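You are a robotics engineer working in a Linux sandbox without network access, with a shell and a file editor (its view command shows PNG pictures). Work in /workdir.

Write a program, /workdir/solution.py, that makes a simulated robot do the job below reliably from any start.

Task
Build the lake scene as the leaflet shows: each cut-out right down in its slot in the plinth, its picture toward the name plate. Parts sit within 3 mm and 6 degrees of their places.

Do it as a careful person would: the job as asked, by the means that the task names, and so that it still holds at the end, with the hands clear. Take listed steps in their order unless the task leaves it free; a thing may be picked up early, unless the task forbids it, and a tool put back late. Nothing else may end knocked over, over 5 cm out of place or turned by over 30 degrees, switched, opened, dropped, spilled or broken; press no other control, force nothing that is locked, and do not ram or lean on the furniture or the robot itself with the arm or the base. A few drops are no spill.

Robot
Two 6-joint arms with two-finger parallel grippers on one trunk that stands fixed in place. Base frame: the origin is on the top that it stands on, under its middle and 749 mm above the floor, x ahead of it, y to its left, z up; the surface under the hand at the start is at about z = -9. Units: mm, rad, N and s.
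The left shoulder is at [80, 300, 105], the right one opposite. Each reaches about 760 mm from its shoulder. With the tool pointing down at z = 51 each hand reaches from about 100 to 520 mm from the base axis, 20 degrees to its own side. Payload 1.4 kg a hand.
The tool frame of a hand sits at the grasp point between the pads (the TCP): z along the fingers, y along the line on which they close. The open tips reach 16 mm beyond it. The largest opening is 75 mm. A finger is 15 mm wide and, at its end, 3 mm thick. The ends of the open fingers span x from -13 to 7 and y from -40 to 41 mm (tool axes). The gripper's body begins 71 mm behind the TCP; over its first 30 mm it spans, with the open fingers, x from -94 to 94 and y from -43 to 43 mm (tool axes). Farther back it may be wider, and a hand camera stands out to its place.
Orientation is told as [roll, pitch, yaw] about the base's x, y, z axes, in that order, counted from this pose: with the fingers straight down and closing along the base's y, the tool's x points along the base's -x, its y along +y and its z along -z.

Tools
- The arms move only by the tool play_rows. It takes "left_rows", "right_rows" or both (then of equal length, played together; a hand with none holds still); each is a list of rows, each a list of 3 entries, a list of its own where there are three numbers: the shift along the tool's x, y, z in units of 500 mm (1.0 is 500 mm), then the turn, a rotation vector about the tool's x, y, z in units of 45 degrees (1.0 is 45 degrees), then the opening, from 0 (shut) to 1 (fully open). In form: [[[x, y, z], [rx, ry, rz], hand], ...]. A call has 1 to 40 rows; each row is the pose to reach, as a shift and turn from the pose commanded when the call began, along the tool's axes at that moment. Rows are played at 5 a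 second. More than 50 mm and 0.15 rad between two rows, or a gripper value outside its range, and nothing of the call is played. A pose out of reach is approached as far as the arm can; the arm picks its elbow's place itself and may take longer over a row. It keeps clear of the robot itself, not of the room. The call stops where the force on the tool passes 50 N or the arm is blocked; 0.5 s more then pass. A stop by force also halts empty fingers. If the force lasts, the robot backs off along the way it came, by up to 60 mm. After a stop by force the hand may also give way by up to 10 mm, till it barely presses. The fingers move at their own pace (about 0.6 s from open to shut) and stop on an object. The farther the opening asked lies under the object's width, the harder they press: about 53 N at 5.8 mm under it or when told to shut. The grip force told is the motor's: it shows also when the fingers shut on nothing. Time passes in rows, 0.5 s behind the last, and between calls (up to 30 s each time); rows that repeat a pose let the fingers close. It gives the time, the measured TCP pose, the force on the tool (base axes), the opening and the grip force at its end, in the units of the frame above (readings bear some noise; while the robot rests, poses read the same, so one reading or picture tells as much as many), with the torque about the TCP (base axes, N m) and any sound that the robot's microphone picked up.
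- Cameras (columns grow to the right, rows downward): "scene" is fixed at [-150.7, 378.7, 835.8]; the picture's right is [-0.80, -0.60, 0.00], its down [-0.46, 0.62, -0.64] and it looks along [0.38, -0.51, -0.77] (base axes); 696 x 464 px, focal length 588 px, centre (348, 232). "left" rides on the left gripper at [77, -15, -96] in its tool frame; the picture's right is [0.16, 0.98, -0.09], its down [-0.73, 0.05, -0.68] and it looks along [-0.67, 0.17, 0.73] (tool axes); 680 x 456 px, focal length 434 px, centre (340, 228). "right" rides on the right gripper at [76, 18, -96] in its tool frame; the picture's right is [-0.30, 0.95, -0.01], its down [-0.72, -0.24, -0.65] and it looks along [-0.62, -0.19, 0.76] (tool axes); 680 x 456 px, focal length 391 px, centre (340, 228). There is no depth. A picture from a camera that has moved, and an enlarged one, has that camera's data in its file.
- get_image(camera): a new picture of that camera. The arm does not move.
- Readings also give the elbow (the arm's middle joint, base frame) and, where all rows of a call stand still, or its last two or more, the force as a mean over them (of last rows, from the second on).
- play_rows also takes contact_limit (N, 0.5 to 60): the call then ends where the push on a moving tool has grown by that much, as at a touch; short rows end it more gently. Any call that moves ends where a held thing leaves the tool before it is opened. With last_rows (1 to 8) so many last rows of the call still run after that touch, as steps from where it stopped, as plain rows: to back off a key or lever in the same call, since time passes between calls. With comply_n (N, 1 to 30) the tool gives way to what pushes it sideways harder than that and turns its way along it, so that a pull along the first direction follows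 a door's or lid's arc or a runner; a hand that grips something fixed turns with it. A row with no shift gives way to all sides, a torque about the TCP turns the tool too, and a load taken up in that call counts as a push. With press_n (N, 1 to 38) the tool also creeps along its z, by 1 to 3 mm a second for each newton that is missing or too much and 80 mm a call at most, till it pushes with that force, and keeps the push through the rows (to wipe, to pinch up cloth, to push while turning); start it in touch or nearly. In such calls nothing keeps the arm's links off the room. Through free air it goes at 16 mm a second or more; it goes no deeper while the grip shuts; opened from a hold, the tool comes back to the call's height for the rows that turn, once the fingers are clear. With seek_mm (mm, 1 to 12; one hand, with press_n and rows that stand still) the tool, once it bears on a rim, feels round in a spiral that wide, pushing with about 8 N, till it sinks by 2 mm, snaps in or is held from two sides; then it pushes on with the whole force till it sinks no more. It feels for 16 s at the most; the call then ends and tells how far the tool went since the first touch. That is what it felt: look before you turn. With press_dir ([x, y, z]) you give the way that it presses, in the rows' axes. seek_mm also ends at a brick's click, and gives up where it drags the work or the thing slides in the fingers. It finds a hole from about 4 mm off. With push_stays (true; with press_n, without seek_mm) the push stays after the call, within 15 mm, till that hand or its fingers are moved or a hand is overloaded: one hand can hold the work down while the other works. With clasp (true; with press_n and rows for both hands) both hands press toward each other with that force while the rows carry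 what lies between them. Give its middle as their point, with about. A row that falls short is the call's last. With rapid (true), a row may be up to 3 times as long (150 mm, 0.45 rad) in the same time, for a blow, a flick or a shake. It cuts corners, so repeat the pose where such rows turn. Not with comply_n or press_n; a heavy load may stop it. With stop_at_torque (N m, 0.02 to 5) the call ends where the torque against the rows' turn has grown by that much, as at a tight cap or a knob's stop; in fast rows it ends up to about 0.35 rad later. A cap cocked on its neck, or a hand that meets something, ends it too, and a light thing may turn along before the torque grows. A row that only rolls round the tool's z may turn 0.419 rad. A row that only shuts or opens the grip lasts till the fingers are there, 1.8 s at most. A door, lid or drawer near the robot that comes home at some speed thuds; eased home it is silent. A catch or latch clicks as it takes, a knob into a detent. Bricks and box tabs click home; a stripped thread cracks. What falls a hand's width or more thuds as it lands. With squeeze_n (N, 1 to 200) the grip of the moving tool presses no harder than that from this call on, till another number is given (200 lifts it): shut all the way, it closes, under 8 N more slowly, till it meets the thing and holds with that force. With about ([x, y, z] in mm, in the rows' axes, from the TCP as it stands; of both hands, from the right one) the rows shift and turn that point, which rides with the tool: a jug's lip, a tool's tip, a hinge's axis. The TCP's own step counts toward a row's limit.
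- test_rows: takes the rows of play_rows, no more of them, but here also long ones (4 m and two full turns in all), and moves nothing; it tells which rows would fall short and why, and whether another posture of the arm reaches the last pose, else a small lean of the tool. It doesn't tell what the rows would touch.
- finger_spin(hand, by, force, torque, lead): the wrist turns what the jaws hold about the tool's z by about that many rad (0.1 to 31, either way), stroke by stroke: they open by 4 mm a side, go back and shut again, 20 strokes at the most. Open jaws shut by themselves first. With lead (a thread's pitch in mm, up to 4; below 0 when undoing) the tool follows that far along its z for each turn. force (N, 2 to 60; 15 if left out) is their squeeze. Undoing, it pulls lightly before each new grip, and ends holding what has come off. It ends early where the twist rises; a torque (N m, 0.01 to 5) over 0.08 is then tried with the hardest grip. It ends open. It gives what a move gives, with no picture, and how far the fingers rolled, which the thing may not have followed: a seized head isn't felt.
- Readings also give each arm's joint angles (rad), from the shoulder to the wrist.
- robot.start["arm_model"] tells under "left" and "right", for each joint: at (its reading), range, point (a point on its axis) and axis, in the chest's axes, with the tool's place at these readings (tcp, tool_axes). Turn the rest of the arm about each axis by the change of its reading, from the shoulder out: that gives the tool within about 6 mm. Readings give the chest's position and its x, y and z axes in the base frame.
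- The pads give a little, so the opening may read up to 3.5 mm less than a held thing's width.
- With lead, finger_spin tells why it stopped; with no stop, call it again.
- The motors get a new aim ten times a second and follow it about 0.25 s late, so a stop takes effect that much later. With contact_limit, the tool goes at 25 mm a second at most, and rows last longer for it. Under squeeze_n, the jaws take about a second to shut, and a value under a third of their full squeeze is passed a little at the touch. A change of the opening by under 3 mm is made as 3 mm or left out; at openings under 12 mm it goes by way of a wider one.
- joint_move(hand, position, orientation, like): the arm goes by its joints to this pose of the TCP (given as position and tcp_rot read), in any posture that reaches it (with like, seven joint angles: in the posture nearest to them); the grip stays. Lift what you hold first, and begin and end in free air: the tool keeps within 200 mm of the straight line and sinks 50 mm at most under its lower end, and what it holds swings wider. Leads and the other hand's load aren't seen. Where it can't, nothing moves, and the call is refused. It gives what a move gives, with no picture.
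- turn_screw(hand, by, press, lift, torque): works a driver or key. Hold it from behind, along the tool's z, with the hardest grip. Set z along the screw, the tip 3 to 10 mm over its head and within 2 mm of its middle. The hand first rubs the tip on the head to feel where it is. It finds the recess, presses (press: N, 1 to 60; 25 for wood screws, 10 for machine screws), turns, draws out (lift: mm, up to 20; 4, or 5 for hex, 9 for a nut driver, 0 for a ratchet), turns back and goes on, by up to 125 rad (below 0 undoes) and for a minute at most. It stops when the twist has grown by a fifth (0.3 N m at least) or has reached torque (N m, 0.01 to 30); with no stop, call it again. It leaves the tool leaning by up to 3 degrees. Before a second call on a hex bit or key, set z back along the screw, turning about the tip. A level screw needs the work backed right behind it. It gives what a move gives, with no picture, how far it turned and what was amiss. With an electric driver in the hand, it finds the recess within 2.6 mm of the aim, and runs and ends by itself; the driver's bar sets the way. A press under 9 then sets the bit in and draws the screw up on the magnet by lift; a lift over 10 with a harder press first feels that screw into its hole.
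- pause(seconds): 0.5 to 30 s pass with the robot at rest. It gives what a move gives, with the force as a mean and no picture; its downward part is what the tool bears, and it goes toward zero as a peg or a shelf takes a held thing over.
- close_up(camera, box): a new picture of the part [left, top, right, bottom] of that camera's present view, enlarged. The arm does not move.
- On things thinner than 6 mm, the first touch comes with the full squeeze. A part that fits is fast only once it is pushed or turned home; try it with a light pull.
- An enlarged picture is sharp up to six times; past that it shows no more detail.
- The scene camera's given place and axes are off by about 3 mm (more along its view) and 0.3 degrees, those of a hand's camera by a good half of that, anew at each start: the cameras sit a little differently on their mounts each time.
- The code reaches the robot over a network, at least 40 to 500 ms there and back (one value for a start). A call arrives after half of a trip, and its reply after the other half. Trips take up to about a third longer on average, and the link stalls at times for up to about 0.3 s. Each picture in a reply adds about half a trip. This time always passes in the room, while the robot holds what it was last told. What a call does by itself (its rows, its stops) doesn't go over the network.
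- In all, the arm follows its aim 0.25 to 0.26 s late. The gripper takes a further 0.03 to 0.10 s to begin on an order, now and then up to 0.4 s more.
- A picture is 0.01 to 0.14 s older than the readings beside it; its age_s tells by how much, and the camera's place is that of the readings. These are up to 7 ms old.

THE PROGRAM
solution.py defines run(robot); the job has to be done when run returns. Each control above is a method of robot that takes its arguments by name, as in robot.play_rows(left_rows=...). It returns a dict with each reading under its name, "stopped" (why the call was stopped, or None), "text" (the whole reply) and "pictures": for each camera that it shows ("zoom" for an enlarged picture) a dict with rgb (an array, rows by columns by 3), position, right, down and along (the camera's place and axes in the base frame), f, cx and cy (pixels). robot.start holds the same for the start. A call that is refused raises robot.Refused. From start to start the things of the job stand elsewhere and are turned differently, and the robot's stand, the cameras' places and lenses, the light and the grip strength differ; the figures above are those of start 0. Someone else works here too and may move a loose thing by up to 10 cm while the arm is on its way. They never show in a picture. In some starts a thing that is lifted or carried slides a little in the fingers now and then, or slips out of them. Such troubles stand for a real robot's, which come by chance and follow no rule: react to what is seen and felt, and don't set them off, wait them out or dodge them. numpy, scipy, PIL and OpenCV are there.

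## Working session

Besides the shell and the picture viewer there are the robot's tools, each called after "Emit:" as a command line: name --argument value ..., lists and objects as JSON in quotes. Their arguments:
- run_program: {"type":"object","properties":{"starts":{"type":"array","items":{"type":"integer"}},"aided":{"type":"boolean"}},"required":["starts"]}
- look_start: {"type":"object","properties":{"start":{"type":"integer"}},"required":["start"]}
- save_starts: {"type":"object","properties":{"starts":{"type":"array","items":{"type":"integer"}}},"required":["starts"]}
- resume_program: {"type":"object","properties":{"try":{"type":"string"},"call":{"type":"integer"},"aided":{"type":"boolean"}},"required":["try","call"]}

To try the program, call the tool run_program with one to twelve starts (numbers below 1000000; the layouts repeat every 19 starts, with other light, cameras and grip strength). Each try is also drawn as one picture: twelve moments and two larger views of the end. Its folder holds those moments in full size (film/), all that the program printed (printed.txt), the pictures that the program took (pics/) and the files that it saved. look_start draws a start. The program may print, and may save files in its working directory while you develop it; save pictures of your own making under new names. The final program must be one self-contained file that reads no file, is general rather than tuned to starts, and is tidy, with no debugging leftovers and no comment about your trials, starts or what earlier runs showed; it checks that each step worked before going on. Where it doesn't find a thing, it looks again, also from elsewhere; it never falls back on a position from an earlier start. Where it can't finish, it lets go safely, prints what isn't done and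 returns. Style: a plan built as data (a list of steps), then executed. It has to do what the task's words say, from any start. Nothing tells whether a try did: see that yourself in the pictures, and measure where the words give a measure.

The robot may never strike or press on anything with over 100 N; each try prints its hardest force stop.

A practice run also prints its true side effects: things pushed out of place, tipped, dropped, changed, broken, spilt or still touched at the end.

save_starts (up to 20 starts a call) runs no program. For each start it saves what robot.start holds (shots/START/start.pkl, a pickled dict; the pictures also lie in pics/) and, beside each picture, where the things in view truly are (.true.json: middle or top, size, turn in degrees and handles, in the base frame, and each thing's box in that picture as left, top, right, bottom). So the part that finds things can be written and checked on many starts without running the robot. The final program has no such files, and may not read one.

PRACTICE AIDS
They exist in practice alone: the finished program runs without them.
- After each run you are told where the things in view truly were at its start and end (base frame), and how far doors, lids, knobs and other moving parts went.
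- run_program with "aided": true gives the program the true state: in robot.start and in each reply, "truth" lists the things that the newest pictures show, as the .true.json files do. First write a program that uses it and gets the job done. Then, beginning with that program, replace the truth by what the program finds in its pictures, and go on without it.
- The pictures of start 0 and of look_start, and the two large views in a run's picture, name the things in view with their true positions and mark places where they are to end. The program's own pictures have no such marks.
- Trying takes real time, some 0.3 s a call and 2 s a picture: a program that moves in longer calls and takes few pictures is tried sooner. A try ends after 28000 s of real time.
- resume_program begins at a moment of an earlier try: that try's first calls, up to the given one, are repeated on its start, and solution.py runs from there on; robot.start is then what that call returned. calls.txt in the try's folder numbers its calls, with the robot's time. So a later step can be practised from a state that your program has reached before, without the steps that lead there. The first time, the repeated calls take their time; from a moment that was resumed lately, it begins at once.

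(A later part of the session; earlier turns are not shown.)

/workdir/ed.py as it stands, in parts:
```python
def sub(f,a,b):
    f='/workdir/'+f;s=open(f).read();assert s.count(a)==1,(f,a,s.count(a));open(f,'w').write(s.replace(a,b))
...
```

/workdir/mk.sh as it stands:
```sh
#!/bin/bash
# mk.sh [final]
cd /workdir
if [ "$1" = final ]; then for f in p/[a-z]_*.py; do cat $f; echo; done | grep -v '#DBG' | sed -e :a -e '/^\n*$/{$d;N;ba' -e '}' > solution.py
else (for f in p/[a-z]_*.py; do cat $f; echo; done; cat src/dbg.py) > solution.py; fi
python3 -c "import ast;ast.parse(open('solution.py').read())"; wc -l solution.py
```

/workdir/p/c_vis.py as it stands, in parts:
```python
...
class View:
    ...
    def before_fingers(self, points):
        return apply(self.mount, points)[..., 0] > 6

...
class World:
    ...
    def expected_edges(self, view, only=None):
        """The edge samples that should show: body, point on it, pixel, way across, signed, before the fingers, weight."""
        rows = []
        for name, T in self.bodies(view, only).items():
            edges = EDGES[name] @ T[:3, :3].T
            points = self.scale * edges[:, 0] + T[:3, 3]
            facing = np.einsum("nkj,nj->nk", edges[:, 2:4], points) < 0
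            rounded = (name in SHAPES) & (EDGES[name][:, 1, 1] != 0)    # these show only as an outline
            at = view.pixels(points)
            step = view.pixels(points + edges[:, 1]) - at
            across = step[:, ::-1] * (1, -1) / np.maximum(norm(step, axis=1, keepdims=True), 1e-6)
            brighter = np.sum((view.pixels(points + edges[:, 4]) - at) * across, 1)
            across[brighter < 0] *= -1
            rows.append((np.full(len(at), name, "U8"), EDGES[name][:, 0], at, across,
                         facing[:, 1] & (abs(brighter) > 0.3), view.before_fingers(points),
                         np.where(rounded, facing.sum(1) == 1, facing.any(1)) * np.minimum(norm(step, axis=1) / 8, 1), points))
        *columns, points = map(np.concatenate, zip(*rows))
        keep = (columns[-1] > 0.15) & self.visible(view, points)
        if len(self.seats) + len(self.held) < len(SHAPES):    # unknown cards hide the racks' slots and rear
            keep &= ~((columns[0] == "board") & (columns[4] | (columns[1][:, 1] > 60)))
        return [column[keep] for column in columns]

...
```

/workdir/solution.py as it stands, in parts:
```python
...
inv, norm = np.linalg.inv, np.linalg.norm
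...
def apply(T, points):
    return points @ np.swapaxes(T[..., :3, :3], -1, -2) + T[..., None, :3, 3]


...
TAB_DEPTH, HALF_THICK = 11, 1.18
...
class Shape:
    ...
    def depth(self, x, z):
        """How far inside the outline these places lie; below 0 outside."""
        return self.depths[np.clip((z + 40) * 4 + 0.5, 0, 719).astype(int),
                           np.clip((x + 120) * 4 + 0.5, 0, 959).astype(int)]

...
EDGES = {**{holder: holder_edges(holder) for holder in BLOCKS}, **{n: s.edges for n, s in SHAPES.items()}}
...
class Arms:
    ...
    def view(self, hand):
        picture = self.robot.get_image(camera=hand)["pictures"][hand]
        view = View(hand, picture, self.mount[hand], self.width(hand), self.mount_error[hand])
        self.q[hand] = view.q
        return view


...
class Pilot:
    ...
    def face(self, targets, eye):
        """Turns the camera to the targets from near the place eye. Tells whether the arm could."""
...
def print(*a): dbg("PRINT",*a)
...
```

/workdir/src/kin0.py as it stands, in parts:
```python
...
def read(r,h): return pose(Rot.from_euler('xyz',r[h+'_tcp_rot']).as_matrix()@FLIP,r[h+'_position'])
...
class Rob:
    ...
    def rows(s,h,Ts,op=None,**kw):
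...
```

```bash
cd /workdir && cat p/d_find.py p/e_plan.py
```

```text
# ---------------------------------------------------------------- finding things

def evidence(support):
    """Above 0 where more than half of the expected edges are found."""
    return sum(found - 0.5 * expected for found, expected in support.values())


def top_pattern(holder, x, y):
    """A holder's top at the given places of its frame: wood against its surroundings, and slots."""
    wood, slots = np.zeros((2,) + x.shape, np.float32)
    for low, high in np.array(BLOCKS[holder]):
        if high[2] == TOP[holder]:
            outside = box_distance(np.stack([x, y], -1), low[:2], high[:2])
            wood += 2.0 * (outside < 0) - (outside < 20)
    for slot_x, slot_y, tab in SLOTS[holder] * (holder == "plinth"):
        across = ((y - slot_y) / 5) ** 2
        slots += (abs(x - slot_x) < tab / 2) * (1 - across) * np.exp(-across / 2)
    return np.dstack([wood, 5 * slots])


def likely_places(world, view, holder, count=6, cell=3.0):
    """Where the holder may stand, as (x, y, yaw), by matching its top to the picture as seen from above."""
    reach, yaws = ((130, np.arange(0, 360, 4)) if holder == "plinth" else (370, np.arange(-120, -59, 3)))
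    middle, span = ((290, 0), (200, 320)) if holder == "plinth" else (world["plinth"][:2], (140, 140))
    xs, ys = (m + np.arange(-r - reach, r + reach, cell) for m, r in zip(middle, span))
    ground = np.stack(np.meshgrid(xs, ys, world["table"] + world.scale * TOP[holder], indexing="ij"), -1)
    points = apply(inv(world.camera(view)), ground[:, :, 0])
    tones = sample(cv2.blur(view.tones, (3, 3)), view.pixels(points))
    shows = (sample(view.clear, view.pixels(points)) > 0) & (points[..., 2] > 30)
    wood = np.clip((tones[..., 1] - 0.15) / 0.15, 0, 1)
    dark = np.clip(cv2.morphologyEx(tones[..., 0].copy(), cv2.MORPH_BLACKHAT, np.ones((4, 4))) / 0.5 - 0.2, 0, 1)
    wood = cv2.morphologyEx(wood, cv2.MORPH_CLOSE, np.ones((4, 4)))
    seen = (np.dstack([wood - 0.45, 3 * dark * wood]) * shows[..., None]).astype(np.float32)
    x, y = np.meshgrid(*[np.arange(-reach, reach, cell) / world.scale] * 2, indexing="ij")
    scores = np.array([cv2.matchTemplate(seen, top_pattern(holder, x * np.cos(a) + y * np.sin(a),
                                                           y * np.cos(a) - x * np.sin(a)), cv2.TM_CCORR)
                       for a in yaws * DEG])
    for _ in range(count):
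        k, i, j = np.unravel_index(scores.argmax(), scores.shape)
        yield xs[i] + reach, ys[j] + reach, yaws[k] * DEG
        scores[np.cos((yaws - yaws[k]) * DEG) > 0.97, max(i - 4, 0):i + 5, max(j - 4, 0):j + 5] = -np.inf


class Reading:
    """An estimate fitted to a picture, and how well the picture bears it out."""

    def __init__(self, world, view, handicap=0, **options):
        self.world = world.copy()
        surprise = self.world.fit(view, **options)
        self.support = self.world.support(view)
        self.score = evidence(self.support) - 0.5 * surprise - handicap

    def share(self, name, least=30):
        """The share of a thing's edges that is found (a holder's with its cards'); None if too few are in view."""
        parts = [name] + [card for card, seat in self.world.seats.items() if seat.holder == name]
        found, expected = sum(self.support.get(part, np.zeros(2)) for part in parts)
        return found / expected if expected >= least else None

    def shows(self, name, share, least=60):
        return (self.share(name, least) or 0) > share

    def refitted(self, view, card, before):
        """The better of this reading and one in which the card has tipped in its slot or slid in the fingers."""
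        trial, handicap = self.world.copy(), evidence(self.support) - self.score
        if card in trial.seats:
            trial.assume(card, 0, np.maximum(PLAY_IN_SLOT, before.spread(card)))
        else:
            trial.assume(card, before[card] * (before[card][2] < 1) - (0, 0, 3, 0, 0, 0), np.zeros(6))
            trial.doubt_grip(view.hand, SLIP)
        return best_of([self, Reading(trial, view, handicap + (2 if card in trial.seats else 5), only=card, search=40)])

    def doubtful(self, limit, least=30):
        """The holders that are in view but are not found well enough."""
        shares = {name: self.share(name, least) for name in self.world.holders}
        return [name for name, share in shares.items() if share is not None and share < limit]


def best_of(readings):
    return max(readings, key=lambda reading: reading.score)


def find_holder(world, view, holder):
    """The best reading of the picture if nothing is known of where this holder stands."""
    def reading(place):
        trial = world.copy()
        trial.holders = sorted({holder, *world.holders})
        trial.assume(holder, place, [40, 40, 10 * DEG])
        return Reading(trial, view, handicap=15, search=24)

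    best = best_of(map(reading, likely_places(world, view, holder)))
    return best if holder == "board" else best_of([best, reading(best.world[holder] + (0, 0, np.pi))])


def interpret(world, view):
    """The best reading of the picture: all is as expected, or the arm is off, or things have shifted a little."""
    best = Reading(world, view, search=45)
    if best.doubtful(0.72):
        jolted = world.copy()
        jolted.doubt((view.hand, "drift"), 2 * JOINT_DRIFT)
        for holder in world.holders:
            jolted.doubt(holder, [5, 5, 2 * DEG])
        best = best_of([best, Reading(jolted, view, handicap=8, search=45)])
    for holder in best.doubtful(0.62):
        for x, y, yaw in likely_places(world, view, holder):
            astray = (yaw - world[holder][2] + np.pi) % (2 * np.pi) - np.pi
            if abs(astray) < 12 * DEG and norm(world[holder][:2] - (x, y)) < 70:
                guess = world.explain(view, holder, (x, y, world[holder][2] + astray))
                best = best_of([best, Reading(world, view, search=24, guess=guess)])
    for card in sorted(best.support.keys() & SHAPES.keys()):
        found, expected = best.support[card]
        if expected > 10 and found < 0.7 * expected:
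            best = best.refitted(view, card, world)
    return best


def picture_evidence(world, view, card):
    """Above 0 where the face in view is coloured or plain as the card's facing wants it."""
    shape, T = SHAPES[card], world.bodies(view, card)[card]
    x, z = (a.ravel() for a in np.meshgrid(np.arange(-87, 88, 2.0), np.arange(-50, 0, 2.0) + shape.height))
    side = np.sign(inv(T)[1, 3])
    points = apply(T, world.scale * np.c_[x, np.full(len(x), 1.1 * HALF_THICK * side), z][(shape.depth(x, z) > 2.5) & (z > 2)])
    points = points[world.visible(view, points)]
    sharpness = abs(points @ T[:3, 1]) / norm(points, axis=1) * view.f / points[:, 2]    # pixels to a mm
    points = points[sharpness > 0.3]
    if card in WHITE_CARDS or len(points) < 15:
        return 0.0
    _, warmth, redness = sample(view.tones, view.pixels(points)).T
    coloured = np.hypot(warmth - np.clip(warmth, 0.08, 0.3), 2.5 * redness - warmth) > 0.19
    return -side * np.clip(4 * coloured.mean() - 1, -1, 1) * min(len(points) / 12, 20)


def rack_evidence(world, view, slots):
    """For each card, facing and one of these slots that it is made for: how well that fits the picture."""
    scores = {}
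    for (x, y, tab), card, facing in itertools.product(slots, SHAPES, (1, -1)):
        if SHAPES[card].tab == tab:
            trial = world.copy()
            trial.seats = {other: seat for other, seat in world.seats.items() if (seat.x, seat.y) != (x, y)}
            trial.stand(card, Seat("board", x, y, facing))
            trial.fit(view, only=card, search=16)
            scores[card, trial.seats[card]] = (evidence(trial.support(view, card))
                                               + picture_evidence(trial, view, card))
    return scores


def best_seating(scores):
    """The likeliest seat of each card, and by how much it beats the next best reading of that slot."""
    seats, margins = {}, {}
    for card, seat in sorted(scores, key=scores.get, reverse=True):
        if card not in seats and all((seat.x, seat.y) != (s.x, s.y) for s in seats.values()):
            rivals = [score for (c, s), score in scores.items()
                      if (s.x, s.y) == (seat.x, seat.y) and (c, s) != (card, seat) and c not in seats]
            seats[card], margins[card] = seat, scores[card, seat] - max(rivals + [0])
    return seats, margins

# ---------------------------------------------------------------- planning

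LOWEST = np.array([-130, -70, 24, -86, -80, -116]) * DEG    # joint ranges, with a little to spare
HIGHEST = np.array([130, 100, 160, 86, 80, 116]) * DEG
PARKED = {hand: np.array([55 * side, -25, 95, 60, 0, 0]) * DEG for hand, side in SIDE.items()}
OVERREACH = 3 * DEG       # by so much a move may pass these ranges
AMPLE = 35.0              # more room than this counts for nothing
HOVER = TAB_DEPTH + 14    # a card is this far above its seat at both ends of its way
NARROW = 6.0              # the opening that frees a card


def spare_range(q):
    """How far the joints are from the nearest end of their range."""
    return np.nan_to_num(np.minimum(q - LOWEST, HIGHEST - q), nan=-1).min(-1)


def gripper_balls(opening, spacing):
    """The gripper with its camera as balls (x, y, z, radius) in the tool's frame."""
    balls = []
    for z in np.r_[np.arange(16, -50, -spacing), -54, -71]:
        back, thick = (np.interp(-z, -FINGER[:, 0], FINGER[:, k]) for k in (1, 2))
        balls += [(x, side * (opening / 2 + thick), z, 0) for side in (-1, 1)
                  for x in np.linspace(back, 7, 2 + int((7 - back) / (1.5 * spacing)))]
    balls += [(x, y, -84, 14) for x in (-82, -56, -30, -4) for y in (-31, 0, 31)]
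    balls += [(-44, 0, z, 42) for z in (-120, -165)]
    return np.array(balls + [(92, y, -108, 24) for y in (-16, 16)] + [(45, 0, -125, 22)], float)


def card_balls(world, card, grip):
    outline = SHAPES[card].outline
    points = np.concatenate([outline[cv2.convexHull(outline.astype(np.float32), returnPoints=False)[:, 0]],
                             SHAPES[card].edges[::9, 0, ::2]])
    points = apply(grip, world.scale * np.insert(points, 1, 0, axis=1))
    return np.c_[points, np.ones(len(points))]


def room(world, poses, balls, ignore=None):
    """The free room round the balls at each of the tool's poses."""
    s, points = world.scale, apply(poses, balls[:, :3]).reshape(-1, 3)
    radii = np.resize(balls[:, 3], len(points))
    if "board" not in world.holders:    # keep above all that may stand on the table
        x, _, z = points.T
        free = np.minimum(z - 160, np.maximum(360 + 0.3 * z - x, z - 290)) - radii
        return np.minimum(free, AMPLE).reshape(poses.shape[:-2] + (-1,)).min(-1)
    # Beside and behind the board stand other things and the leaflet; the robot's mast is at the origin.
    x, y, z = apply(inv(world.holder_pose("board")), points).T
    free = np.minimum.reduce([z, np.maximum(np.minimum(335 * s + 70 - abs(x), 100 * s + 75 - y), z - 175),
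                              np.maximum(100 * s + 35 + 0.3 * z - y, z - 290),
                              np.hypot(points[:, 0], points[:, 1]) - 70, AMPLE + radii])
    low = np.flatnonzero(z - radii < 160 + AMPLE)
    for holder in world.holders:
        near = low[z[low] - radii[low] < TOP[holder] + AMPLE]
        local = apply(inv(world.holder_pose(holder)), points[near])
        for corners in s * np.array(BLOCKS[holder]):
            free[near] = np.minimum(free[near], box_distance(local, *corners))
    points, radii, cores = points[low], radii[low], apply(poses, balls[:, :3] * (1, 0, 1)).reshape(-1, 3)[low]
    for card in world.seats.keys() - {ignore}:
        T = inv(world.seat_pose(world.seats[card]))
        side = np.sign(cores @ T[1, :3] + T[1, 3])
        near = side * (points @ T[1, :3] + T[1, 3]) - radii < AMPLE
        free[low[near]] = np.minimum(free[low[near]],
                                     s * SHAPES[card].distance(apply(T, points[near]) / s, side[near]))
    return (free.reshape(poses.shape[:-2] + (-1,)) - balls[:, 3]).min(-1)


def subdivide(path, pieces):
    """Splits each leg of the paths (..., corners, 6) into equal pieces."""
    share = np.arange(pieces)[:, None] / pieces
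    legs = path[..., :-1, None, :] * (1 - share) + path[..., 1:, None, :] * share
    return np.concatenate([legs.reshape(path.shape[:-2] + (-1, 6)), path[..., -1:, :]], -2)


def find_path(world, hand, start, goal, balls):
    """Joint readings that lead from start to goal with much room all round, or None."""
    def rooms(paths):
        return room(world, world.tool(hand, paths), balls)

    def cost(paths, pieces):
        steps = subdivide(paths, pieces)
        free, length = rooms(steps), norm(np.gradient(steps, axis=-2) * (3, 3, 3, 2.5, 2, 1.2), axis=-1)
        return (np.sum(length * (1 + 40 * (1 - free / AMPLE) ** 3), -1) + 2 * np.sum(length ** 2, -1)
                + 3 * np.maximum(needed + 2 - free.min(-1), 0))

    rng = np.random.default_rng(0)
    needed = min(11, rooms(np.array([start, goal])).min() - 2)
    line = np.linspace(start, goal, 5)
    if rooms(subdivide(line, 12)).min() >= min(25, rooms(line[[0, -1]]).min() - 1):
        return subdivide(line, 20)
    for boldness in (0.1, 0.2, 0.3, 0.3, 0.4):
        arch = np.outer([0, 0.8, 1, 0.8, 0], [0, -1, -0.2, -0.4, 0, 0])
        best = (line + np.linspace(0, 3 * boldness, 6)[:, None, None] * arch)
        for spread in np.geomspace(boldness, 0.02, round(6 + 30 * boldness)):
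            paths = np.repeat(best, 7, axis=0)
            paths[1:, 1:-1] += rng.normal(size=(41, 3, 6)) * spread * (rng.random((41, 3, 1)) < 0.6)
            paths[:, 1:-1] = np.clip(paths[:, 1:-1], LOWEST + 2 * DEG, HIGHEST - 2 * DEG)
            best = paths[np.argsort(cost(paths, round(5 + 20 * boldness)))[:6]]
        if rooms(subdivide(best[0], 40)).min() >= needed:
            return subdivide(best[0], 20)
    return None


def grasps(card, scale):
    """Ways to hold a card by its faces: the tool's poses in the card's frame, and their drawbacks."""
    shape, poses, costs = SHAPES[card], [], []
    heights = np.arange(shape.height, 12, -1.0)
    for x in np.arange(-56, 57, 8.0) if shape.tab > 100 else np.arange(-12, 13, 3.0):
        cover = np.mean([shape.depth(np.full(len(heights), x + dx), heights + dz) > 0
                         for dx in (-6, -3, 0, 3, 6) for dz in (-6, -3, 0, 3, 6)], 0)
        highest = np.argmax(cover >= min(0.96, cover.max()))
        for k, lean, way in itertools.product(highest + np.array([-4, 0, 6, 18, 32]), range(-32, 33, 8), (0, 1)):
            if 0 <= k < len(heights) and cover[k] >= 0.6:
                R = turn(2, way * np.pi) @ turn(1, lean * DEG) @ FINGERS_DOWN
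                poses.append(pose(R, scale * np.array([x, 0, heights[k]]) - R @ PAD))
                costs.append(0.5 * (2 * x / shape.tab) ** 2 + 0.3 * (lean / 30) ** 2 + 1.5 * (1 - cover[k])
                             + 0.008 * abs(k - highest - 6))
    body = np.array([ball for ball in gripper_balls(0, 20) if ball[3]])
    clear = (scale * shape.distance(apply(np.array(poses), body[:, :3]) / scale, 0) - body[:, 3]).min(1) > 5
    return np.array(poses)[clear], np.array(costs)[clear]


def ways_off(world, hand, card, seat, poses):
    """For each grasp, a pose within reach in which the open fingers have risen clear of the card."""
    rises = world.scale * SHAPES[card].height + 18 - apply(poses, PAD[None])[:, 0, 2]
    across, within = np.transpose(list(itertools.product((0, -5, 5, -10, 10), (0, -8, 8, -16, 16)))) * DEG
    leans = shift(*PAD) @ pose(turn(0, across) @ turn(1, within)) @ shift(*-PAD)
    options = (shift(z=rises) @ poses)[:, None] @ leans
    spare = np.minimum(spare_range(world.readings(hand, world.seat_pose(seat) @ options)), 5 * DEG)
    spare[:, 1:][options[:, 1:, 2, 2] > -np.cos(41 * DEG)] = -np.inf
    return options[np.arange(len(poses)), spare.argmax(1)]


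def lean_for_room(world, seat, grasp):
    """The least lean, within the slot's play, that keeps the fingers off the neighbouring cards."""
    leans = shift(z=-TAB_DEPTH) @ pose(turn(0, np.array([0, 1, -1, 2, -2, 3, -3]) * 0.75 * DEG)) @ shift(z=TAB_DEPTH)
    return leans[np.minimum(room(world, world.seat_pose(seat) @ leans @ grasp, gripper_balls(NARROW, 8)), 4).argmax()]


@dataclass
class Transfer:
    hand: str
    grasp: np.ndarray
    target: Seat


def free_seats(world, card):
    """Where the card can be stood for a change of grip."""
    taken = [seat for other, seat in world.seats.items() if other != card]
    for holder, slots in SLOTS.items():
        for x, y, tab in slots:
            spare = (tab - SHAPES[card].tab) / 2
            if spare >= 0 and not any((t.holder, t.y) == (holder, y) and abs(t.x - x) < tab / 2 for t in taken):
                for dx, facing in itertools.product((0, 5 - spare, spare - 5) if spare > 20 else (0,), (1, -1)):
                    yield Seat(holder, x + dx, y, facing)


def find_route(world, card, goal, setbacks=(), missed=()):
    """The first of the best chain of transfers from the card's seat, or the hand it is in, to the goal; or None.

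    It shuns what is like one of the setbacks (seat, hand, grasp), and the seats missed in the present hold."""
    poses, drawbacks = grasps(card, world.scale)
    start, holding = world.seats.get(card), np.array([world.held.get(hand, "-")[0] == card for hand in SIDE])
    leeway = np.zeros(len(poses))
    for hand in itertools.compress(SIDE, holding):    # the grasp as it is now may come nearer to the limits
        poses, drawbacks, leeway = np.r_[poses, [inv(world.grip(hand))]], np.r_[drawbacks, 2], np.r_[leeway, 2.5]
    balls = gripper_balls(NARROW, 8)

    def seat_costs(seat, hand):
        tools = world.seat_pose(seat) @ np.array([poses, shift(z=HOVER / 2) @ poses, shift(z=HOVER) @ poses,
                                                  ways_off(world, hand, card, seat, poses)])
        spare = spare_range(world.readings(hand, tools)).min(0) / DEG + leeway
        free = np.full(len(poses), -99.0)
        if np.any(spare > 1):
            free[spare > 1] = room(world, tools[:, spare > 1], balls, ignore=card).min(0) + leeway[spare > 1]
        costs = 0.4 * np.maximum(1 - spare / 6, 0) ** 2 + np.maximum(1 - free / 6, 0) ** 2
        for other_seat, other_hand, grasp in setbacks:
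            if (other_seat, other_hand) == (seat, hand):
                costs += 0.7 * np.exp(-norm((poses - grasp) * (50, 50, 50, 1), axis=(1, 2)) / 40)
        return np.where(free > -4, costs + leeway * missed.count(seat), np.inf)

    def link(a, b):
        total = 1 + drawbacks + costs[a] + costs[b]
        h, k = np.unravel_index(np.argmin(total), total.shape)
        return total[h, k], Transfer(list(SIDE)[h], poses[k], b)

    costs = {seat: np.array([seat_costs(seat, hand) for hand in SIDE]) for seat in (start, goal) if seat}
    if not start:
        costs[start] = np.where(np.outer(holding, leeway), -drawbacks, np.inf)
    direct = link(start, goal)
    if direct[0] < 2.1:
        return direct[1]
    costs.update({seat: np.array([seat_costs(seat, hand) for hand in SIDE]) for seat in free_seats(world, card)})
    links = {(a, b): link(a, b) for a in costs for b in costs if b}
    routes = {b: links[start, b] for b in costs if b}
    for _, ((a, b), (cost, _)) in itertools.product(range(3), links.items()):
        if a and routes[a][0] + cost < routes[b][0]:
            routes[b] = routes[a][0] + cost, routes[a][1]
    return routes[goal][1] if routes[goal][0] < np.inf else None


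def viewpoints(world, lens, targets, eye):
    """Joint readings, best first, at which the camera sees the targets from near the place eye."""
    rng, n = np.random.default_rng(0), 30000
    R = turn(0, rng.normal(0, 0.35, n)) @ turn(1, rng.normal(0, 0.35, n)) @ turn(2, rng.uniform(0, 2 * np.pi, n))
    astray = rng.normal(0, 40, (n, 3))
    tools = pose(R @ FINGERS_DOWN, eye + astray) @ shift(*-lens.mount[:3, 3])
    q = world.readings(lens.hand, tools)
    q, tools, astray = (a[spare_range(q) > 3 * DEG] for a in (q, tools, astray))
    seen = sample(cv2.erode(lens.clear, np.ones((31, 31))), lens.pixels(apply(inv(tools @ lens.mount), targets)))
    best = np.argsort(norm(astray, axis=1) / 100 + tools[:, 2, 2] - 3 * seen.mean(1))[:1500]
    return q[best[room(world, tools[best], gripper_balls(0, 20)) > 30]]
```

```bash
cd /workdir && cat p/f_arms.py p/g_job.py
```

```text
# ---------------------------------------------------------------- moving and looking

class Trouble(Exception):
    """A step did not go as planned."""


class Unfinished(Exception):
    """A step cannot be done."""


class Arms:
    """Moves the arms by their joint readings and takes pictures."""

    def __init__(self, robot):
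        self.robot, self.reply = robot, robot.start
        self.opening = {hand: self.width(hand) for hand in SIDE}
        self.q = {hand: joints(hand, read_pose(self.reply, hand)) for hand in SIDE}
        self.rest = dict(self.q)    # where the present command would bring a free arm to rest
        self.mount = {hand: inv(read_pose(self.reply, hand)) @ camera_pose(self.reply["pictures"][hand])
                      for hand in SIDE}
        self.mount_error = {hand: np.zeros(3) for hand in SIDE}

    def width(self, hand):
        return self.reply[hand + "_width"]

    def push_from_below(self, hand):
        return self.reply[hand + "_wrist_force"][2]

    def play(self, hand, path, learn=1.0, **options):
        """Plays one row for each set of joint readings.

        The share learn of the miss at the end is made up for in later moves; the rest is scatter or a touch."""
        steps = [offset(T) for T in inv(forward(hand, self.rest[hand])) @ forward(hand, path)]
        rows = [[(step[:3] / 500).tolist(), (step[3:] / (45 * DEG)).tolist(), min(self.opening[hand] / 75, 1)]
                for step in steps]
        try:
            self.reply = self.robot.play_rows(**{hand + "_rows": rows}, **options)
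        except self.robot.Refused as refusal:
            raise Trouble("a move was refused: %s" % refusal) from None
        self.q[hand] = joints(hand, read_pose(self.reply, hand))
        self.rest[hand] = path[-1] + (1 if self.reply["stopped"] else learn) * (self.q[hand] - path[-1])
        if self.reply["stopped"]:
            raise Trouble(self.reply["stopped"])

    def follow(self, hand, path, stride=40.0):
        """Follows a closely spaced path, at most stride mm a row and slower toward its ends."""
        marks = apply(forward(hand, path), np.vstack([np.zeros(3), np.eye(3)]))
        moved = norm(np.diff(marks[:, 0], axis=0), axis=1)
        turned = norm(np.diff(marks[:, 1:] - marks[:, :1], axis=0), axis=(1, 2)) / np.sqrt(2)
        gone = np.r_[0, np.cumsum(np.maximum(moved, 320 * turned))]
        pace = np.minimum(stride, 8 + 0.5 * np.minimum(gone, gone[-1] - gone))
        count = np.r_[0, np.cumsum(np.diff(gone) / np.minimum(pace[1:], pace[:-1]))]
        ticks = np.linspace(0, count[-1], int(count[-1]) + 2)[1:]
        rows = np.transpose([np.interp(ticks, count, angles) for angles in np.transpose(path)])
        for part in np.array_split(rows, 1 + len(rows) // 22):
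            self.play(hand, part)

    def set_opening(self, hand, opening, rows=3):
        if opening != self.opening[hand]:
            self.opening[hand] = opening
            self.play(hand, [self.rest[hand]] * rows, learn=0)

    def view(self, hand):
        picture = self.robot.get_image(camera=hand)["pictures"][hand]
        view = View(hand, picture, self.mount[hand], self.width(hand), self.mount_error[hand])
        self.q[hand] = view.q
        return view

# ---------------------------------------------------------------- hand and eye together

class Pilot:
    """Keeps the estimate up to date and steers the hands by it. One hand works while the other is parked."""

    def __init__(self, robot):
        self.arms, self.world = Arms(robot), World()
        self.lens = {hand: View(hand, robot.start["pictures"][hand], self.arms.mount[hand], 0) for hand in SIDE}
        self.hand = None       # the one that is not parked
        self.view = None       # its last picture
        self.reading = None    # and what was read from that

    def use(self, hand):
        if self.hand not in (None, hand):
            self.travel(self.path_to(PARKED[self.hand]))
        self.hand = hand

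    def tool(self):
        return self.world.tool(self.hand, self.arms.q[self.hand])

    def card_in_hand(self):
        return self.world.held[self.hand][0] if self.hand in self.world.held else None

    def look(self, holder, share=0.5):
        """Takes a picture and learns from it, unless it shows that the holder is not in its place."""
        self.view = self.arms.view(self.hand)
        self.world.advance(self.view)
        if holder not in self.world.holders:
            return False
        self.reading = interpret(self.world, self.view)
        if holder in self.reading.doubtful(share, least=12):
            return False
        self.world = self.reading.world
        return True

    def watch(self, holder):
        if not self.look(holder):
            raise Trouble("the %s is not where it was" % holder)

    def balls(self):
        balls = gripper_balls(max(self.arms.opening[self.hand], 2), 18)
        if self.card_in_hand():
            return np.vstack([balls, card_balls(self.world, self.card_in_hand(), self.world.grip(self.hand))])
        return balls

    def path_to(self, q):
        if spare_range(q) < -OVERREACH:
            return None
        return find_path(self.world, self.hand, self.arms.q[self.hand], q, self.balls())

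    def travel(self, path):
        if path is None:
            raise Trouble("no free way for the %s hand" % self.hand)
        self.arms.follow(self.hand, path)

    def approach(self, holder, aim):
        """Goes to the pose that aim() gives, with a look shortly before it gets there."""
        path = self.path_to(self.world.readings(self.hand, aim()))
        if path is not None:
            places = forward(self.hand, path)[:, :3, 3]
            far = np.flatnonzero(norm(places - places[-1], axis=1) > 45)
            if len(far) > 1:
                self.travel(path[:far[-1] + 1])
                self.watch(holder)
                path = self.path_to(self.world.readings(self.hand, aim()))
        self.travel(path)
        self.watch(holder)

    def line(self, target, stride, learn=0.6, **options):
        here = self.world.tool(self.hand, self.arms.rest[self.hand])
        way = offset(inv(here) @ target)
        count = 1 + int(max(norm(way[:3]), 150 * norm(way[3:])) / stride)
        path = self.world.readings(self.hand, np.array([here @ nudge(way * (k + 1) / count) for k in range(count)]))
        if spare_range(path).min() < -OVERREACH:
            raise Trouble("out of the %s arm's reach" % self.hand)
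        self.arms.play(self.hand, path, learn, **options)

    def settle(self, target, tolerance=(0.8, 1.6)):
        """Brings the fingers, or the held card's tab, to the target: so near across the card and along it."""
        points = np.array([(-30, 0, 0), (30, 0, 0), (0, 0, 30.0)])
        if self.card_in_hand():
            points = apply(self.world.grip(self.hand), SHAPES[self.card_in_hand()].tab_corners)
        for _ in range(4):
            self.line(target, 6)
            if self.tool()[2, 3] > target[2, 3] + 1.5 and self.arms.push_from_below(self.hand) > 15:
                raise Trouble("the %s hand rests on something" % self.hand)
            miss = apply(inv(target) @ self.tool(), points) - points
            if abs(miss[:, 1]).max() < tolerance[0] and norm(miss[:, ::2], axis=1).max() < tolerance[1]:
                break

    def face(self, targets, eye):
        """Turns the camera to the targets from near the place eye. Tells whether the arm could."""
        for q in viewpoints(self.world, self.lens[self.hand], targets, eye)[:3]:
            path = self.path_to(q)
            if path is not None:
                self.travel(path)
                return True
        return False

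    def face_down_on(self, middle, aside, width=110):
        area = np.array([(x, y, 25) for x in (-110, 0, 110) for y in np.linspace(-width, width, 5)])
        return self.face(area + (*middle, 0), np.add(middle, np.multiply(aside, (1, SIDE[self.hand]))).tolist() + [355])

    def overviews(self, width):
        """Pictures of the plinth and so far to both sides of it, from one place after another."""
        for aside in ((-130, 0), (-25, 130), (-110, 110), (-150, -70)):
            if self.face_down_on(self.world["plinth"][:2], aside, width):
                yield self.look("plinth", 0.68)

    def back_off(self):
        """Takes the hand up out of the work, with the card that it may hold."""
        if not self.card_in_hand() and self.arms.opening[self.hand] < NARROW:
            self.arms.set_opening(self.hand, NARROW)
        rises = shift(z=np.arange(0, 120, 4)) @ self.tool()
        rises = rises[np.minimum.accumulate(spare_range(self.world.readings(self.hand, rises))) > -OVERREACH]
        if len(rises):
            self.line(rises[np.minimum(room(self.world, rises, self.balls()), 12).argmax()], 6)
```

```bash
cd /workdir && cat p/h_job.py
```

```text
# ---------------------------------------------------------------- the job

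GOALS = {card: Seat("plinth", x, y, 1) for card, (x, y, _) in zip(SHAPES, SLOTS["plinth"])}
TOLERANCE = 3.0
# Where a tab is tried, along and across its slot; there is a new look before each group.
SEARCH = [[(0, 0), (0, 0)], [(0, 1.3), (0, -1.3), (3, 0), (-3, 0)],
          [(0, 0), (3, 1), (-3, -1), (3, -1), (-3, 1)], [(0, 2.5), (0, -2.5), (6, 0), (-6, 0)]]


class Builder(Pilot):
    def raise_hands(self):
        for hand in SIDE:
            q = self.arms.q
            self.arms.follow(hand, np.linspace(q[hand], q[hand] - (0, 28 * DEG, 0, 0, 0, 0), 30))
            self.arms.opening[hand] = 0
            self.arms.follow(hand, np.linspace(q[hand], PARKED[hand], 60))

    def find_fingers(self, hand):
        """Finds how the hand's camera sits, by where it sees its own fingers."""
        for wrist in (0, -25, 20):
            self.arms.follow(hand, np.linspace(self.arms.q[hand], PARKED[hand] + (0, 0, 0, wrist * DEG, 0, 0), 30))
            view = self.arms.view(hand)
            error, share = view.mount_error()
            if share > 0.6:
                self.arms.mount_error[hand] = error
                self.world.assume((hand, "mount"), 0, np.zeros(6))
                self.world.doubt((hand, "mount"), MOUNT_ERROR_LEFT, apply(inv(view.mount), PAD[None])[0])
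                return

    def find_plinth(self):
        def find(middle, aside, share):
            if self.face_down_on(middle, aside):
                self.look("plinth")
                reading = find_holder(self.world, self.view, "plinth")
                return reading.shows("plinth", share) and reading.world

        for hand, y in (("right", -50), ("right", -170), ("left", 70), ("left", 190), ("left", -50)):
            self.use(hand)
            rough = find((285, y), (-25, 130), 0.65)
            fine = rough and find(rough["plinth"][:2], (-130, 0), 0.78)
            if fine:
                self.world = fine
                return
        raise Trouble("the plinth was not found")

    def get_bearings(self):
        """Looks over the work until a picture shows both the plinth and the racks; seeks what is not in its place."""
        before = self.world.copy()
        for plinth_in_place in self.overviews(240):
            reading = self.reading
            if not plinth_in_place:
                reading = best_of([reading, find_holder(self.world, self.view, "plinth")])
            if not reading.shows("board", 0.65):
                reading = find_holder(reading.world, self.view, "board")
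            if reading.shows("plinth", 0.62) and reading.shows("board", 0.58):
                self.world = reading.world
                return
            self.world = before.copy()
        raise Trouble("the %s hand's camera does not find the plinth and the racks" % self.hand)

    def read_racks(self):
        """Finds which card stands in which slot of the racks, and which way round."""
        scores, margins = {}, {}
        for hand in sorted(SIDE, key=lambda hand: hand != self.hand):
            if hand != self.hand:
                self.use(hand)
                self.get_bearings()
            slots = unsure = [slot for slot in SLOTS["board"] if slot[0] * SIDE[hand] < 0]
            pictures = 0
            for inward, y, z in ((110, -140, 260), (110, 130, 270), (-110, -140, 230), (0, -190, 230),
                                 (0, 100, 260), (150, -170, 200), (-90, 110, 260)):
                board, s = self.world.holder_pose("board"), self.world.scale
                targets = np.array([(x + k * tab / 2, y, 50) for x, y, tab in unsure for k in (-1, 0, 1)])
                if not self.face(apply(board, s * targets), (board @ (SIDE[hand] * (inward - 235 * s), y, z, 1))[:3]):
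                    continue
                if not self.look("board", 0.3):
                    self.get_bearings()
                    continue
                for _ in range(2):
                    new = rack_evidence(self.world, self.view, slots)
                    total = scores | {key: scores.get(key, 0) + score for key, score in new.items()}
                    seats, margins = best_seating(total)
                    if seats == self.world.seats:
                        break
                    self.world.seats = {}
                    for card, seat in seats.items():
                        self.world.stand(card, seat)
                scores, pictures = total, pictures + 1
                sure = {(seat.x, seat.y) for card, seat in seats.items() if margins[card] > 10 and pictures > 1}
                unsure = [slot for slot in slots if slot[:2] not in sure]
                if not unsure:
                    break
        if len(margins) < len(SHAPES) or min(margins.values()) < 3:
            raise Trouble("the cut-outs in the racks could not be told apart")

    def opening_at(self, tool, card):
        """As wide an opening as there is room for beside the card."""
        return NARROW + np.clip(2 * (room(self.world, tool, gripper_balls(NARROW, 8), ignore=card) - 4), 0, 12)

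    def check_hold(self, card):
        width = self.arms.width(self.hand)
        if width > 3.5 or width < 0.5 and not self.reading.shows(card, 0.6, least=8):
            raise Trouble("the %s is not between the fingers" % card)

    def grip(self, card, grasp):
        """Shuts the fingers on a standing card, which sets it upright."""
        def aim(tool, level):
            """The tool's pose in line with the card, which may lean, at this share of its height."""
            x, y = (nudge(self.world[card]) @ (0, 0, level * self.world.scale * SHAPES[card].height, 1))[:2]
            return self.world.seat_pose(seat) @ shift(x, y) @ tool

        seat = self.world.seats[card]
        above = ways_off(self.world, self.hand, card, seat, grasp[None])[0]
        self.arms.opening[self.hand] = self.opening_at(aim(grasp, 0), card) + 2
        self.approach(seat.holder, lambda: aim(above, 1))
        self.settle(aim(above, 1), (1.2, 2.5))
        self.line(aim(grasp, 0.8), 5, contact_limit=25)
        self.watch(seat.holder)
        self.settle(aim(grasp, 0))
        self.arms.set_opening(self.hand, 0)
        self.world.forget_lean(card)
        self.watch(seat.holder)

    def release(self, card, grasp):
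        """Opens the fingers and draws them off the standing card."""
        seat = self.world.seats[card]
        aside = (inv(self.world.seat_pose(seat)) @ self.tool())[1, 3]
        self.arms.set_opening(self.hand, self.opening_at(self.tool(), card))
        above = ways_off(self.world, self.hand, card, seat, grasp[None])[0]
        self.line(self.world.seat_pose(seat) @ shift(y=aside) @ above, 6)

    def pick(self, card, grasp):
        holder = self.world.seats[card].holder
        self.grip(card, grasp)
        self.check_hold(card)
        self.world.take(self.hand, card, self.arms.q[self.hand])
        self.line(shift(z=HOVER) @ self.tool(), 4)
        self.world.doubt(holder, [1, 1, 0.5 * DEG])
        self.watch(holder)
        self.check_hold(card)

    def place(self, card, seat):
        def aim(height, x=0, y=0):
            return self.world.seat_pose(seat) @ shift(x, y, height) @ lean @ inv(self.world.grip(self.hand))

        def height():
            return (inv(self.world.seat_pose(seat)) @ self.tool() @ self.world.grip(self.hand))[2, 3]

        def enters(x, y):
            self.settle(aim(rim + 3, x, y))
            self.line(aim(rim - 4.5, x, y), 2, learn=0)
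            if height() < rim - 1.2:
                self.line(aim(-3.5), 3, learn=0)
                if height() < rim / 2:
                    return True
            self.line(aim(rim + 6, x, y), 5, learn=0)
            return False

        rim = self.world.scale * TAB_DEPTH
        lean = lean_for_room(self.world, seat, inv(self.world.grip(self.hand)))
        self.approach(seat.holder, lambda: aim(HOVER))
        for offsets in SEARCH:
            self.settle(aim(rim + 6), (1.5, 3))
            self.watch(seat.holder)
            self.check_hold(card)
            entered = any(enters(x, y) for x, y in offsets)
            self.world.doubt(seat.holder, [1.5, 1.5, 0.7 * DEG])
            if entered:
                self.line(aim(max(height() - 1, -0.5)), 4, learn=0)
                grasp = inv(self.world.grip(self.hand))
                self.world.stand(card, seat)
                return self.release(card, grasp)
        raise Trouble("the %s does not enter the slot" % card)

    def is_down(self, card):
        """Looks at the card from before its face. Tells whether it stands right down in its slot."""
        corners, doubts = self.world.scale * SHAPES[card].tab_corners, 0
        for eye in ((0, -140, 220), (-80, -100, 210), (80, -100, 210), (0, -60, 260), (0, 110, 260)):
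            seat = self.world.seat_pose(self.world.seats[card])
            if doubts < 3 and self.face(apply(seat, self.world.scale * EDGES[card][::7, 0]), (seat @ (*eye, 1))[:3]):
                self.world.assume(card, 0, HALF_SEATED)
                if not self.look(self.world.seats[card].holder):
                    self.get_bearings()
                    continue
                lifted = (apply(nudge(self.world[card]), corners) - corners)[:, 2].max()
                if self.reading.shows(card, 0.5, least=15) and lifted < 2.2:
                    self.world.assume(card, self.world[card] * (1, 1, 0, 1, 0, 0), PLAY_IN_SLOT / 2)
                    return True
                doubts += 1
        return False

    def put(self, card):
        """Brings the card into its slot, by way of other slots where one grip does not do."""
        setbacks, missed, attempt = [], [], None
        for _ in range(20):
            try:
                if attempt:
                    setbacks.append(attempt)
                    self.back_off()
                    self.get_bearings()
                transfer = find_route(self.world, card, GOALS[card], setbacks, missed)
                if transfer is None or len(setbacks) > 5:
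                    break
                self.use(transfer.hand)
                attempt = self.world.seats.get(card, transfer.target), transfer.hand, transfer.grasp
                if card in self.world.seats:
                    missed = []
                    self.pick(card, transfer.grasp)
                else:
                    missed.append(transfer.target)
                    self.place(card, transfer.target)
                    if self.is_down(card) and transfer.target == GOALS[card]:
                        return
                attempt = None
            except Trouble as trouble:
                print("%s: %s" % (card, trouble))
                if self.card_in_hand() and self.arms.width(self.hand) < 0.3:
                    del self.world.held[self.hand]
                    raise Unfinished("the %s has slipped out" % card)
        raise Unfinished("the %s could not be brought into its slot" % card)

    def balance(self, card, grasp):
        """Holds the card upright in its slot and lets go, until it stays so."""
        seat, aside = self.world.seats[card], 0
        self.grip(card, grasp)
        for _ in range(5):
            self.arms.set_opening(self.hand, 0)
            self.arms.set_opening(self.hand, self.opening_at(self.tool(), card), rows=12)
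            self.world.forget_lean(card)
            self.watch(seat.holder)
            lean = self.world[card][3]
            if abs(lean) < 1.2 * DEG:
                break
            aside += 0.6 * np.sign(lean)
            self.settle(self.world.seat_pose(seat) @ shift(y=aside) @ grasp, (0.6, 2))
        self.release(card, grasp)

    def straighten(self, card):
        """A tall card can tip over in its slot by so much that its middle is out of place."""
        for limit in (2.5, 2.7, 2.8, TOLERANCE):
            if self.world.seats.get(card) != GOALS[card] or not self.is_down(card):
                self.put(card)
            slid, _, _, lean, _, _ = self.world[card]
            if np.hypot(slid, lean * self.world.scale * (SHAPES[card].height + TAB_DEPTH) / 2) < limit:
                return
            transfer = find_route(self.world, card, GOALS[card])
            if transfer and limit < TOLERANCE:
                self.use(transfer.hand)
                self.balance(card, transfer.grasp)
        raise Unfinished("the %s keeps leaning" % card)

    def withdraw(self):
        self.use(None)

    def carry_out(self, step, *arguments):
        """Does a step of the plan; after a trouble it backs off, looks round and begins the step anew."""
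        for attempt in range(3):
            try:
                if attempt and "board" in self.world.holders:
                    self.back_off()
                    self.get_bearings()
                return getattr(self, step)(*arguments)
            except Trouble as trouble:
                print("%s: %s" % (step, trouble))
        raise Unfinished("%s failed three times" % step)

    def let_go(self):
        """Stands a card that is still in the hand in any slot that will take it."""
        card = self.card_in_hand()
        seats = sorted(free_seats(self.world, card), key=lambda seat: seat.holder) if card else []
        for seat in seats:
            transfer = self.card_in_hand() and find_route(self.world, card, seat)
            if transfer and transfer.target == seat:
                with suppress(Trouble):
                    self.back_off()
                    self.place(card, seat)


PLAN = ([("raise_hands",), ("find_fingers", "left"), ("find_fingers", "right"),
         ("find_plinth",), ("get_bearings",), ("read_racks",)]
        + [("put", card) for card in SHAPES]
        + [("straighten", card) for card in ("pine", "maple", "mountain", "sky")]
        + [("withdraw",)])
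RETREAT = [("let_go",), ("back_off",), ("withdraw",)]


def run(robot):
    builder = Builder(robot)
    for number, step in enumerate(PLAN):
        try:
            builder.carry_out(*step)
        except Unfinished as reason:
            print("Stopped, as %s. Not done: %s." % (reason, ", ".join(map(" ".join, PLAN[number:-1]))))
            for way_out in RETREAT if builder.hand else ():
                with suppress(Unfinished):
                    builder.carry_out(*way_out)
            return
    print("The lake scene is built.")
```

```bash
cd /workdir && cp -r p p_bak22 && ./mk.sh final && awk 'length>120{print FILENAME": "FNR": "$0}' p/*.py; python3 -m pyflakes solution.py 2>&1 | head; python3 - <<'E'
import ast,re
s=open('solution.py').read()
t=ast.parse(s)
names=set()
for n in ast.walk(t):
    if isinstance(n,(ast.FunctionDef,ast.ClassDef)): names.add(n.name)
    if isinstance(n,ast.Name) and isinstance(n.ctx,ast.Store): names.add(n.id)
    if isinstance(n,ast.Attribute) and isinstance(n.ctx,ast.Store): names.add(n.attr)
    if isinstance(n,ast.arg): names.add(n.arg)
    if isinstance(n,ast.alias): names.add(n.asname or n.name)
print([n for n in names if len(re.findall(r'\b'+re.escape(n)+r'\b',s))<2])
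E
grep -n "DBG" p/*.py; cat sm.py ok.py ed.py; ls runs | tail -3; ls runs/022_start79
```

```text
1462 solution.py
p/c_vis.py: 253:         """The edge samples that should show: body, point on it, pixel, way across, signed, before the fingers, weight."""
p/c_vis.py: 267:                          np.where(rounded, facing.sum(1) == 1, facing.any(1)) * np.minimum(norm(step, axis=1) / 8, 1), points))
p/d_find.py: 121:     points = apply(T, world.scale * np.c_[x, np.full(len(x), 1.1 * HALF_THICK * side), z][(shape.depth(x, z) > 2.5) & (z > 2)])
python3.13: No module named pyflakes
['__getitem__']
import sys,glob,re
# sm.py RUN : one-line summary of each start
for d in sorted(glob.glob(f'/workdir/runs/{int(sys.argv[1]):03d}_*'),key=lambda d:int(d.split('start')[1])):
    o=[];taps=0;mode=None;cur=""
    for l in open(d+'/log.txt'):
        last=cur;cur=l;w=l.split()
        if l.startswith('== pick'): o.append(' '+w[2][:3]+w[3][0].upper())
        elif l.startswith('== place'): taps=0;mode='p'
        elif l.startswith('== straighten'): mode='s';taps=0
        elif l.startswith('== balance'): o.append(' ^'+w[2][:3])
        elif mode=='s' and ' n12 ' in l and last.split()[-1] not in l: o.append('.')
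        elif l.startswith('TAP'): taps+=1
        elif l.startswith('== seen'): o.append((f'x{taps}' if taps>1 else '')+('' if w[3]=='True' else '(BAD)'))
        elif l.startswith('PRINT The lake'): o.append(' DONE')
        elif l.startswith('PRINT'): o.append(' <'+l[6:70].strip()+'>')
        elif 'LOST' in l or 'WRONG' in l: o.append(f' [{w[0]}{"L" if "LOST" in l else "W"}]')
        elif re.match(r'\S*(Error|Trouble|Refused)',l): o.append(' !!'+l[:90].strip())
        elif l.startswith('cpu'): o.append(' cpu'+w[1][:3])
    print(d.split('start')[1]+':',''.join(o)[:int(sys.argv[2]) if len(sys.argv)>2 else 520])
# ok.py RUN : last known true pose of each card in the aided looks against its slot
from dev import *
for d in sorted(glob.glob(f'/workdir/runs/{int(sys.argv[1]):03d}_*'),key=lambda d:int(d.split('start')[1])):
    L=pickle.load(open(d+'/looks.pkl','rb'));tr={}
    for l in L: tr.update(l['truth'])
    p=tr['plinth'];s=mkworld(L[-1]['after']).scale;T=pose(turn(2,p['yaw']*DEG),p['centre'][:2]+[p['foot_top_z'][1]]);o=[]
    for c in SHAPES:
        t=tr[c];ol=SHAPES[c].outline;m=(ol.max(0)+ol.min(0))/2
        e=apply(inv(T),np.array([t['centre']],float))[0]-s*np.array([GOALS[c].x+m[0],GOALS[c].y,m[1]]);dy=(t['yaw']-p['yaw']+180)%360-180
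        if norm(e)>2.6 or abs(dy)>2 or (c=='sky' and t['tilt']>1): o.append(f"{c}{e.round(1)}y{dy:.0f}t{t['tilt']}")
    print(d.split('start')[1],'OK' if not o else ' '.join(o)[:200],end=' | ')
def sub(f,a,b):
    f='/workdir/'+f;s=open(f).read();assert s.count(a)==1,(f,a,s.count(a));open(f,'w').write(s.replace(a,b))
def cut(f,a,b,new):
    f='/workdir/'+f;s=open(f).read();i=s.index(a);j=s.index(b,i+1) if b else len(s);open(f,'w').write(s[:i]+new+s[j:])
022_start82
022_start83
022_start84
calls.txt
film
film.png
log.txt
looks.pkl
pics
printed.txt
solution.py
```

```bash
cd /workdir && python3 - <<'E'
from ed import *
sub('p/c_vis.py','''"""The edge samples that should show: body, point on it, pixel, way across, signed, before the fingers, weight."""''','''"""The edge samples that should show: body, point, pixel, way across, signed, before the fingers, weight."""''')
sub('p/c_vis.py','''            rows.append((np.full(len(at), name, "U8"), EDGES[name][:, 0], at, across,
                         facing[:, 1] & (abs(brighter) > 0.3), view.before_fingers(points),
                         np.where(rounded, facing.sum(1) == 1, facing.any(1)) * np.minimum(norm(step, axis=1) / 8, 1), points))''','''            weight = np.where(rounded, facing.sum(1) == 1, facing.any(1)) * np.minimum(norm(step, axis=1) / 8, 1)
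            rows.append((np.full(len(at), name, "U8"), EDGES[name][:, 0], at, across,
                         facing[:, 1] & (abs(brighter) > 0.3), view.before_fingers(points), weight, points))''')
sub('p/d_find.py','''    points = apply(T, world.scale * np.c_[x, np.full(len(x), 1.1 * HALF_THICK * side), z][(shape.depth(x, z) > 2.5) & (z > 2)])
''','''    face = np.c_[x, np.full(len(x), 1.1 * HALF_THICK * side), z]
    points = apply(T, world.scale * face[(shape.depth(x, z) > 2.5) & (z > 2)])
''')
E
./mk.sh final; python3 - <<'E'
import re
s=open('/workdir/solution.py').read()
for m in re.finditer(r'\n*# -----.*\n*',s): print(repr(m.group()[:6]),repr(m.group()[-30:]))
E
```

```text
1463 solution.py
'\n\n# --' '--------- geometry (mm, rad)\n\n'
'\n\n\n# -' '------------------ the robot\n\n'
'\n\n\n# -' 'the kit, at its nominal size\n\n'
'\n\n\n# -' '------------------- pictures\n\n'
'\n\n\n# -' '-------------- what is where\n\n'
'\n\n\n# -' '------------- finding things\n\n'
'\n\n\n# -' '------------------- planning\n\n'
'\n\n\n# -' '--------- moving and looking\n\n'
'\n\n\n# -' '------ hand and eye together\n\n'
'\n\n\n# -' '-------------------- the job\n\n'
```

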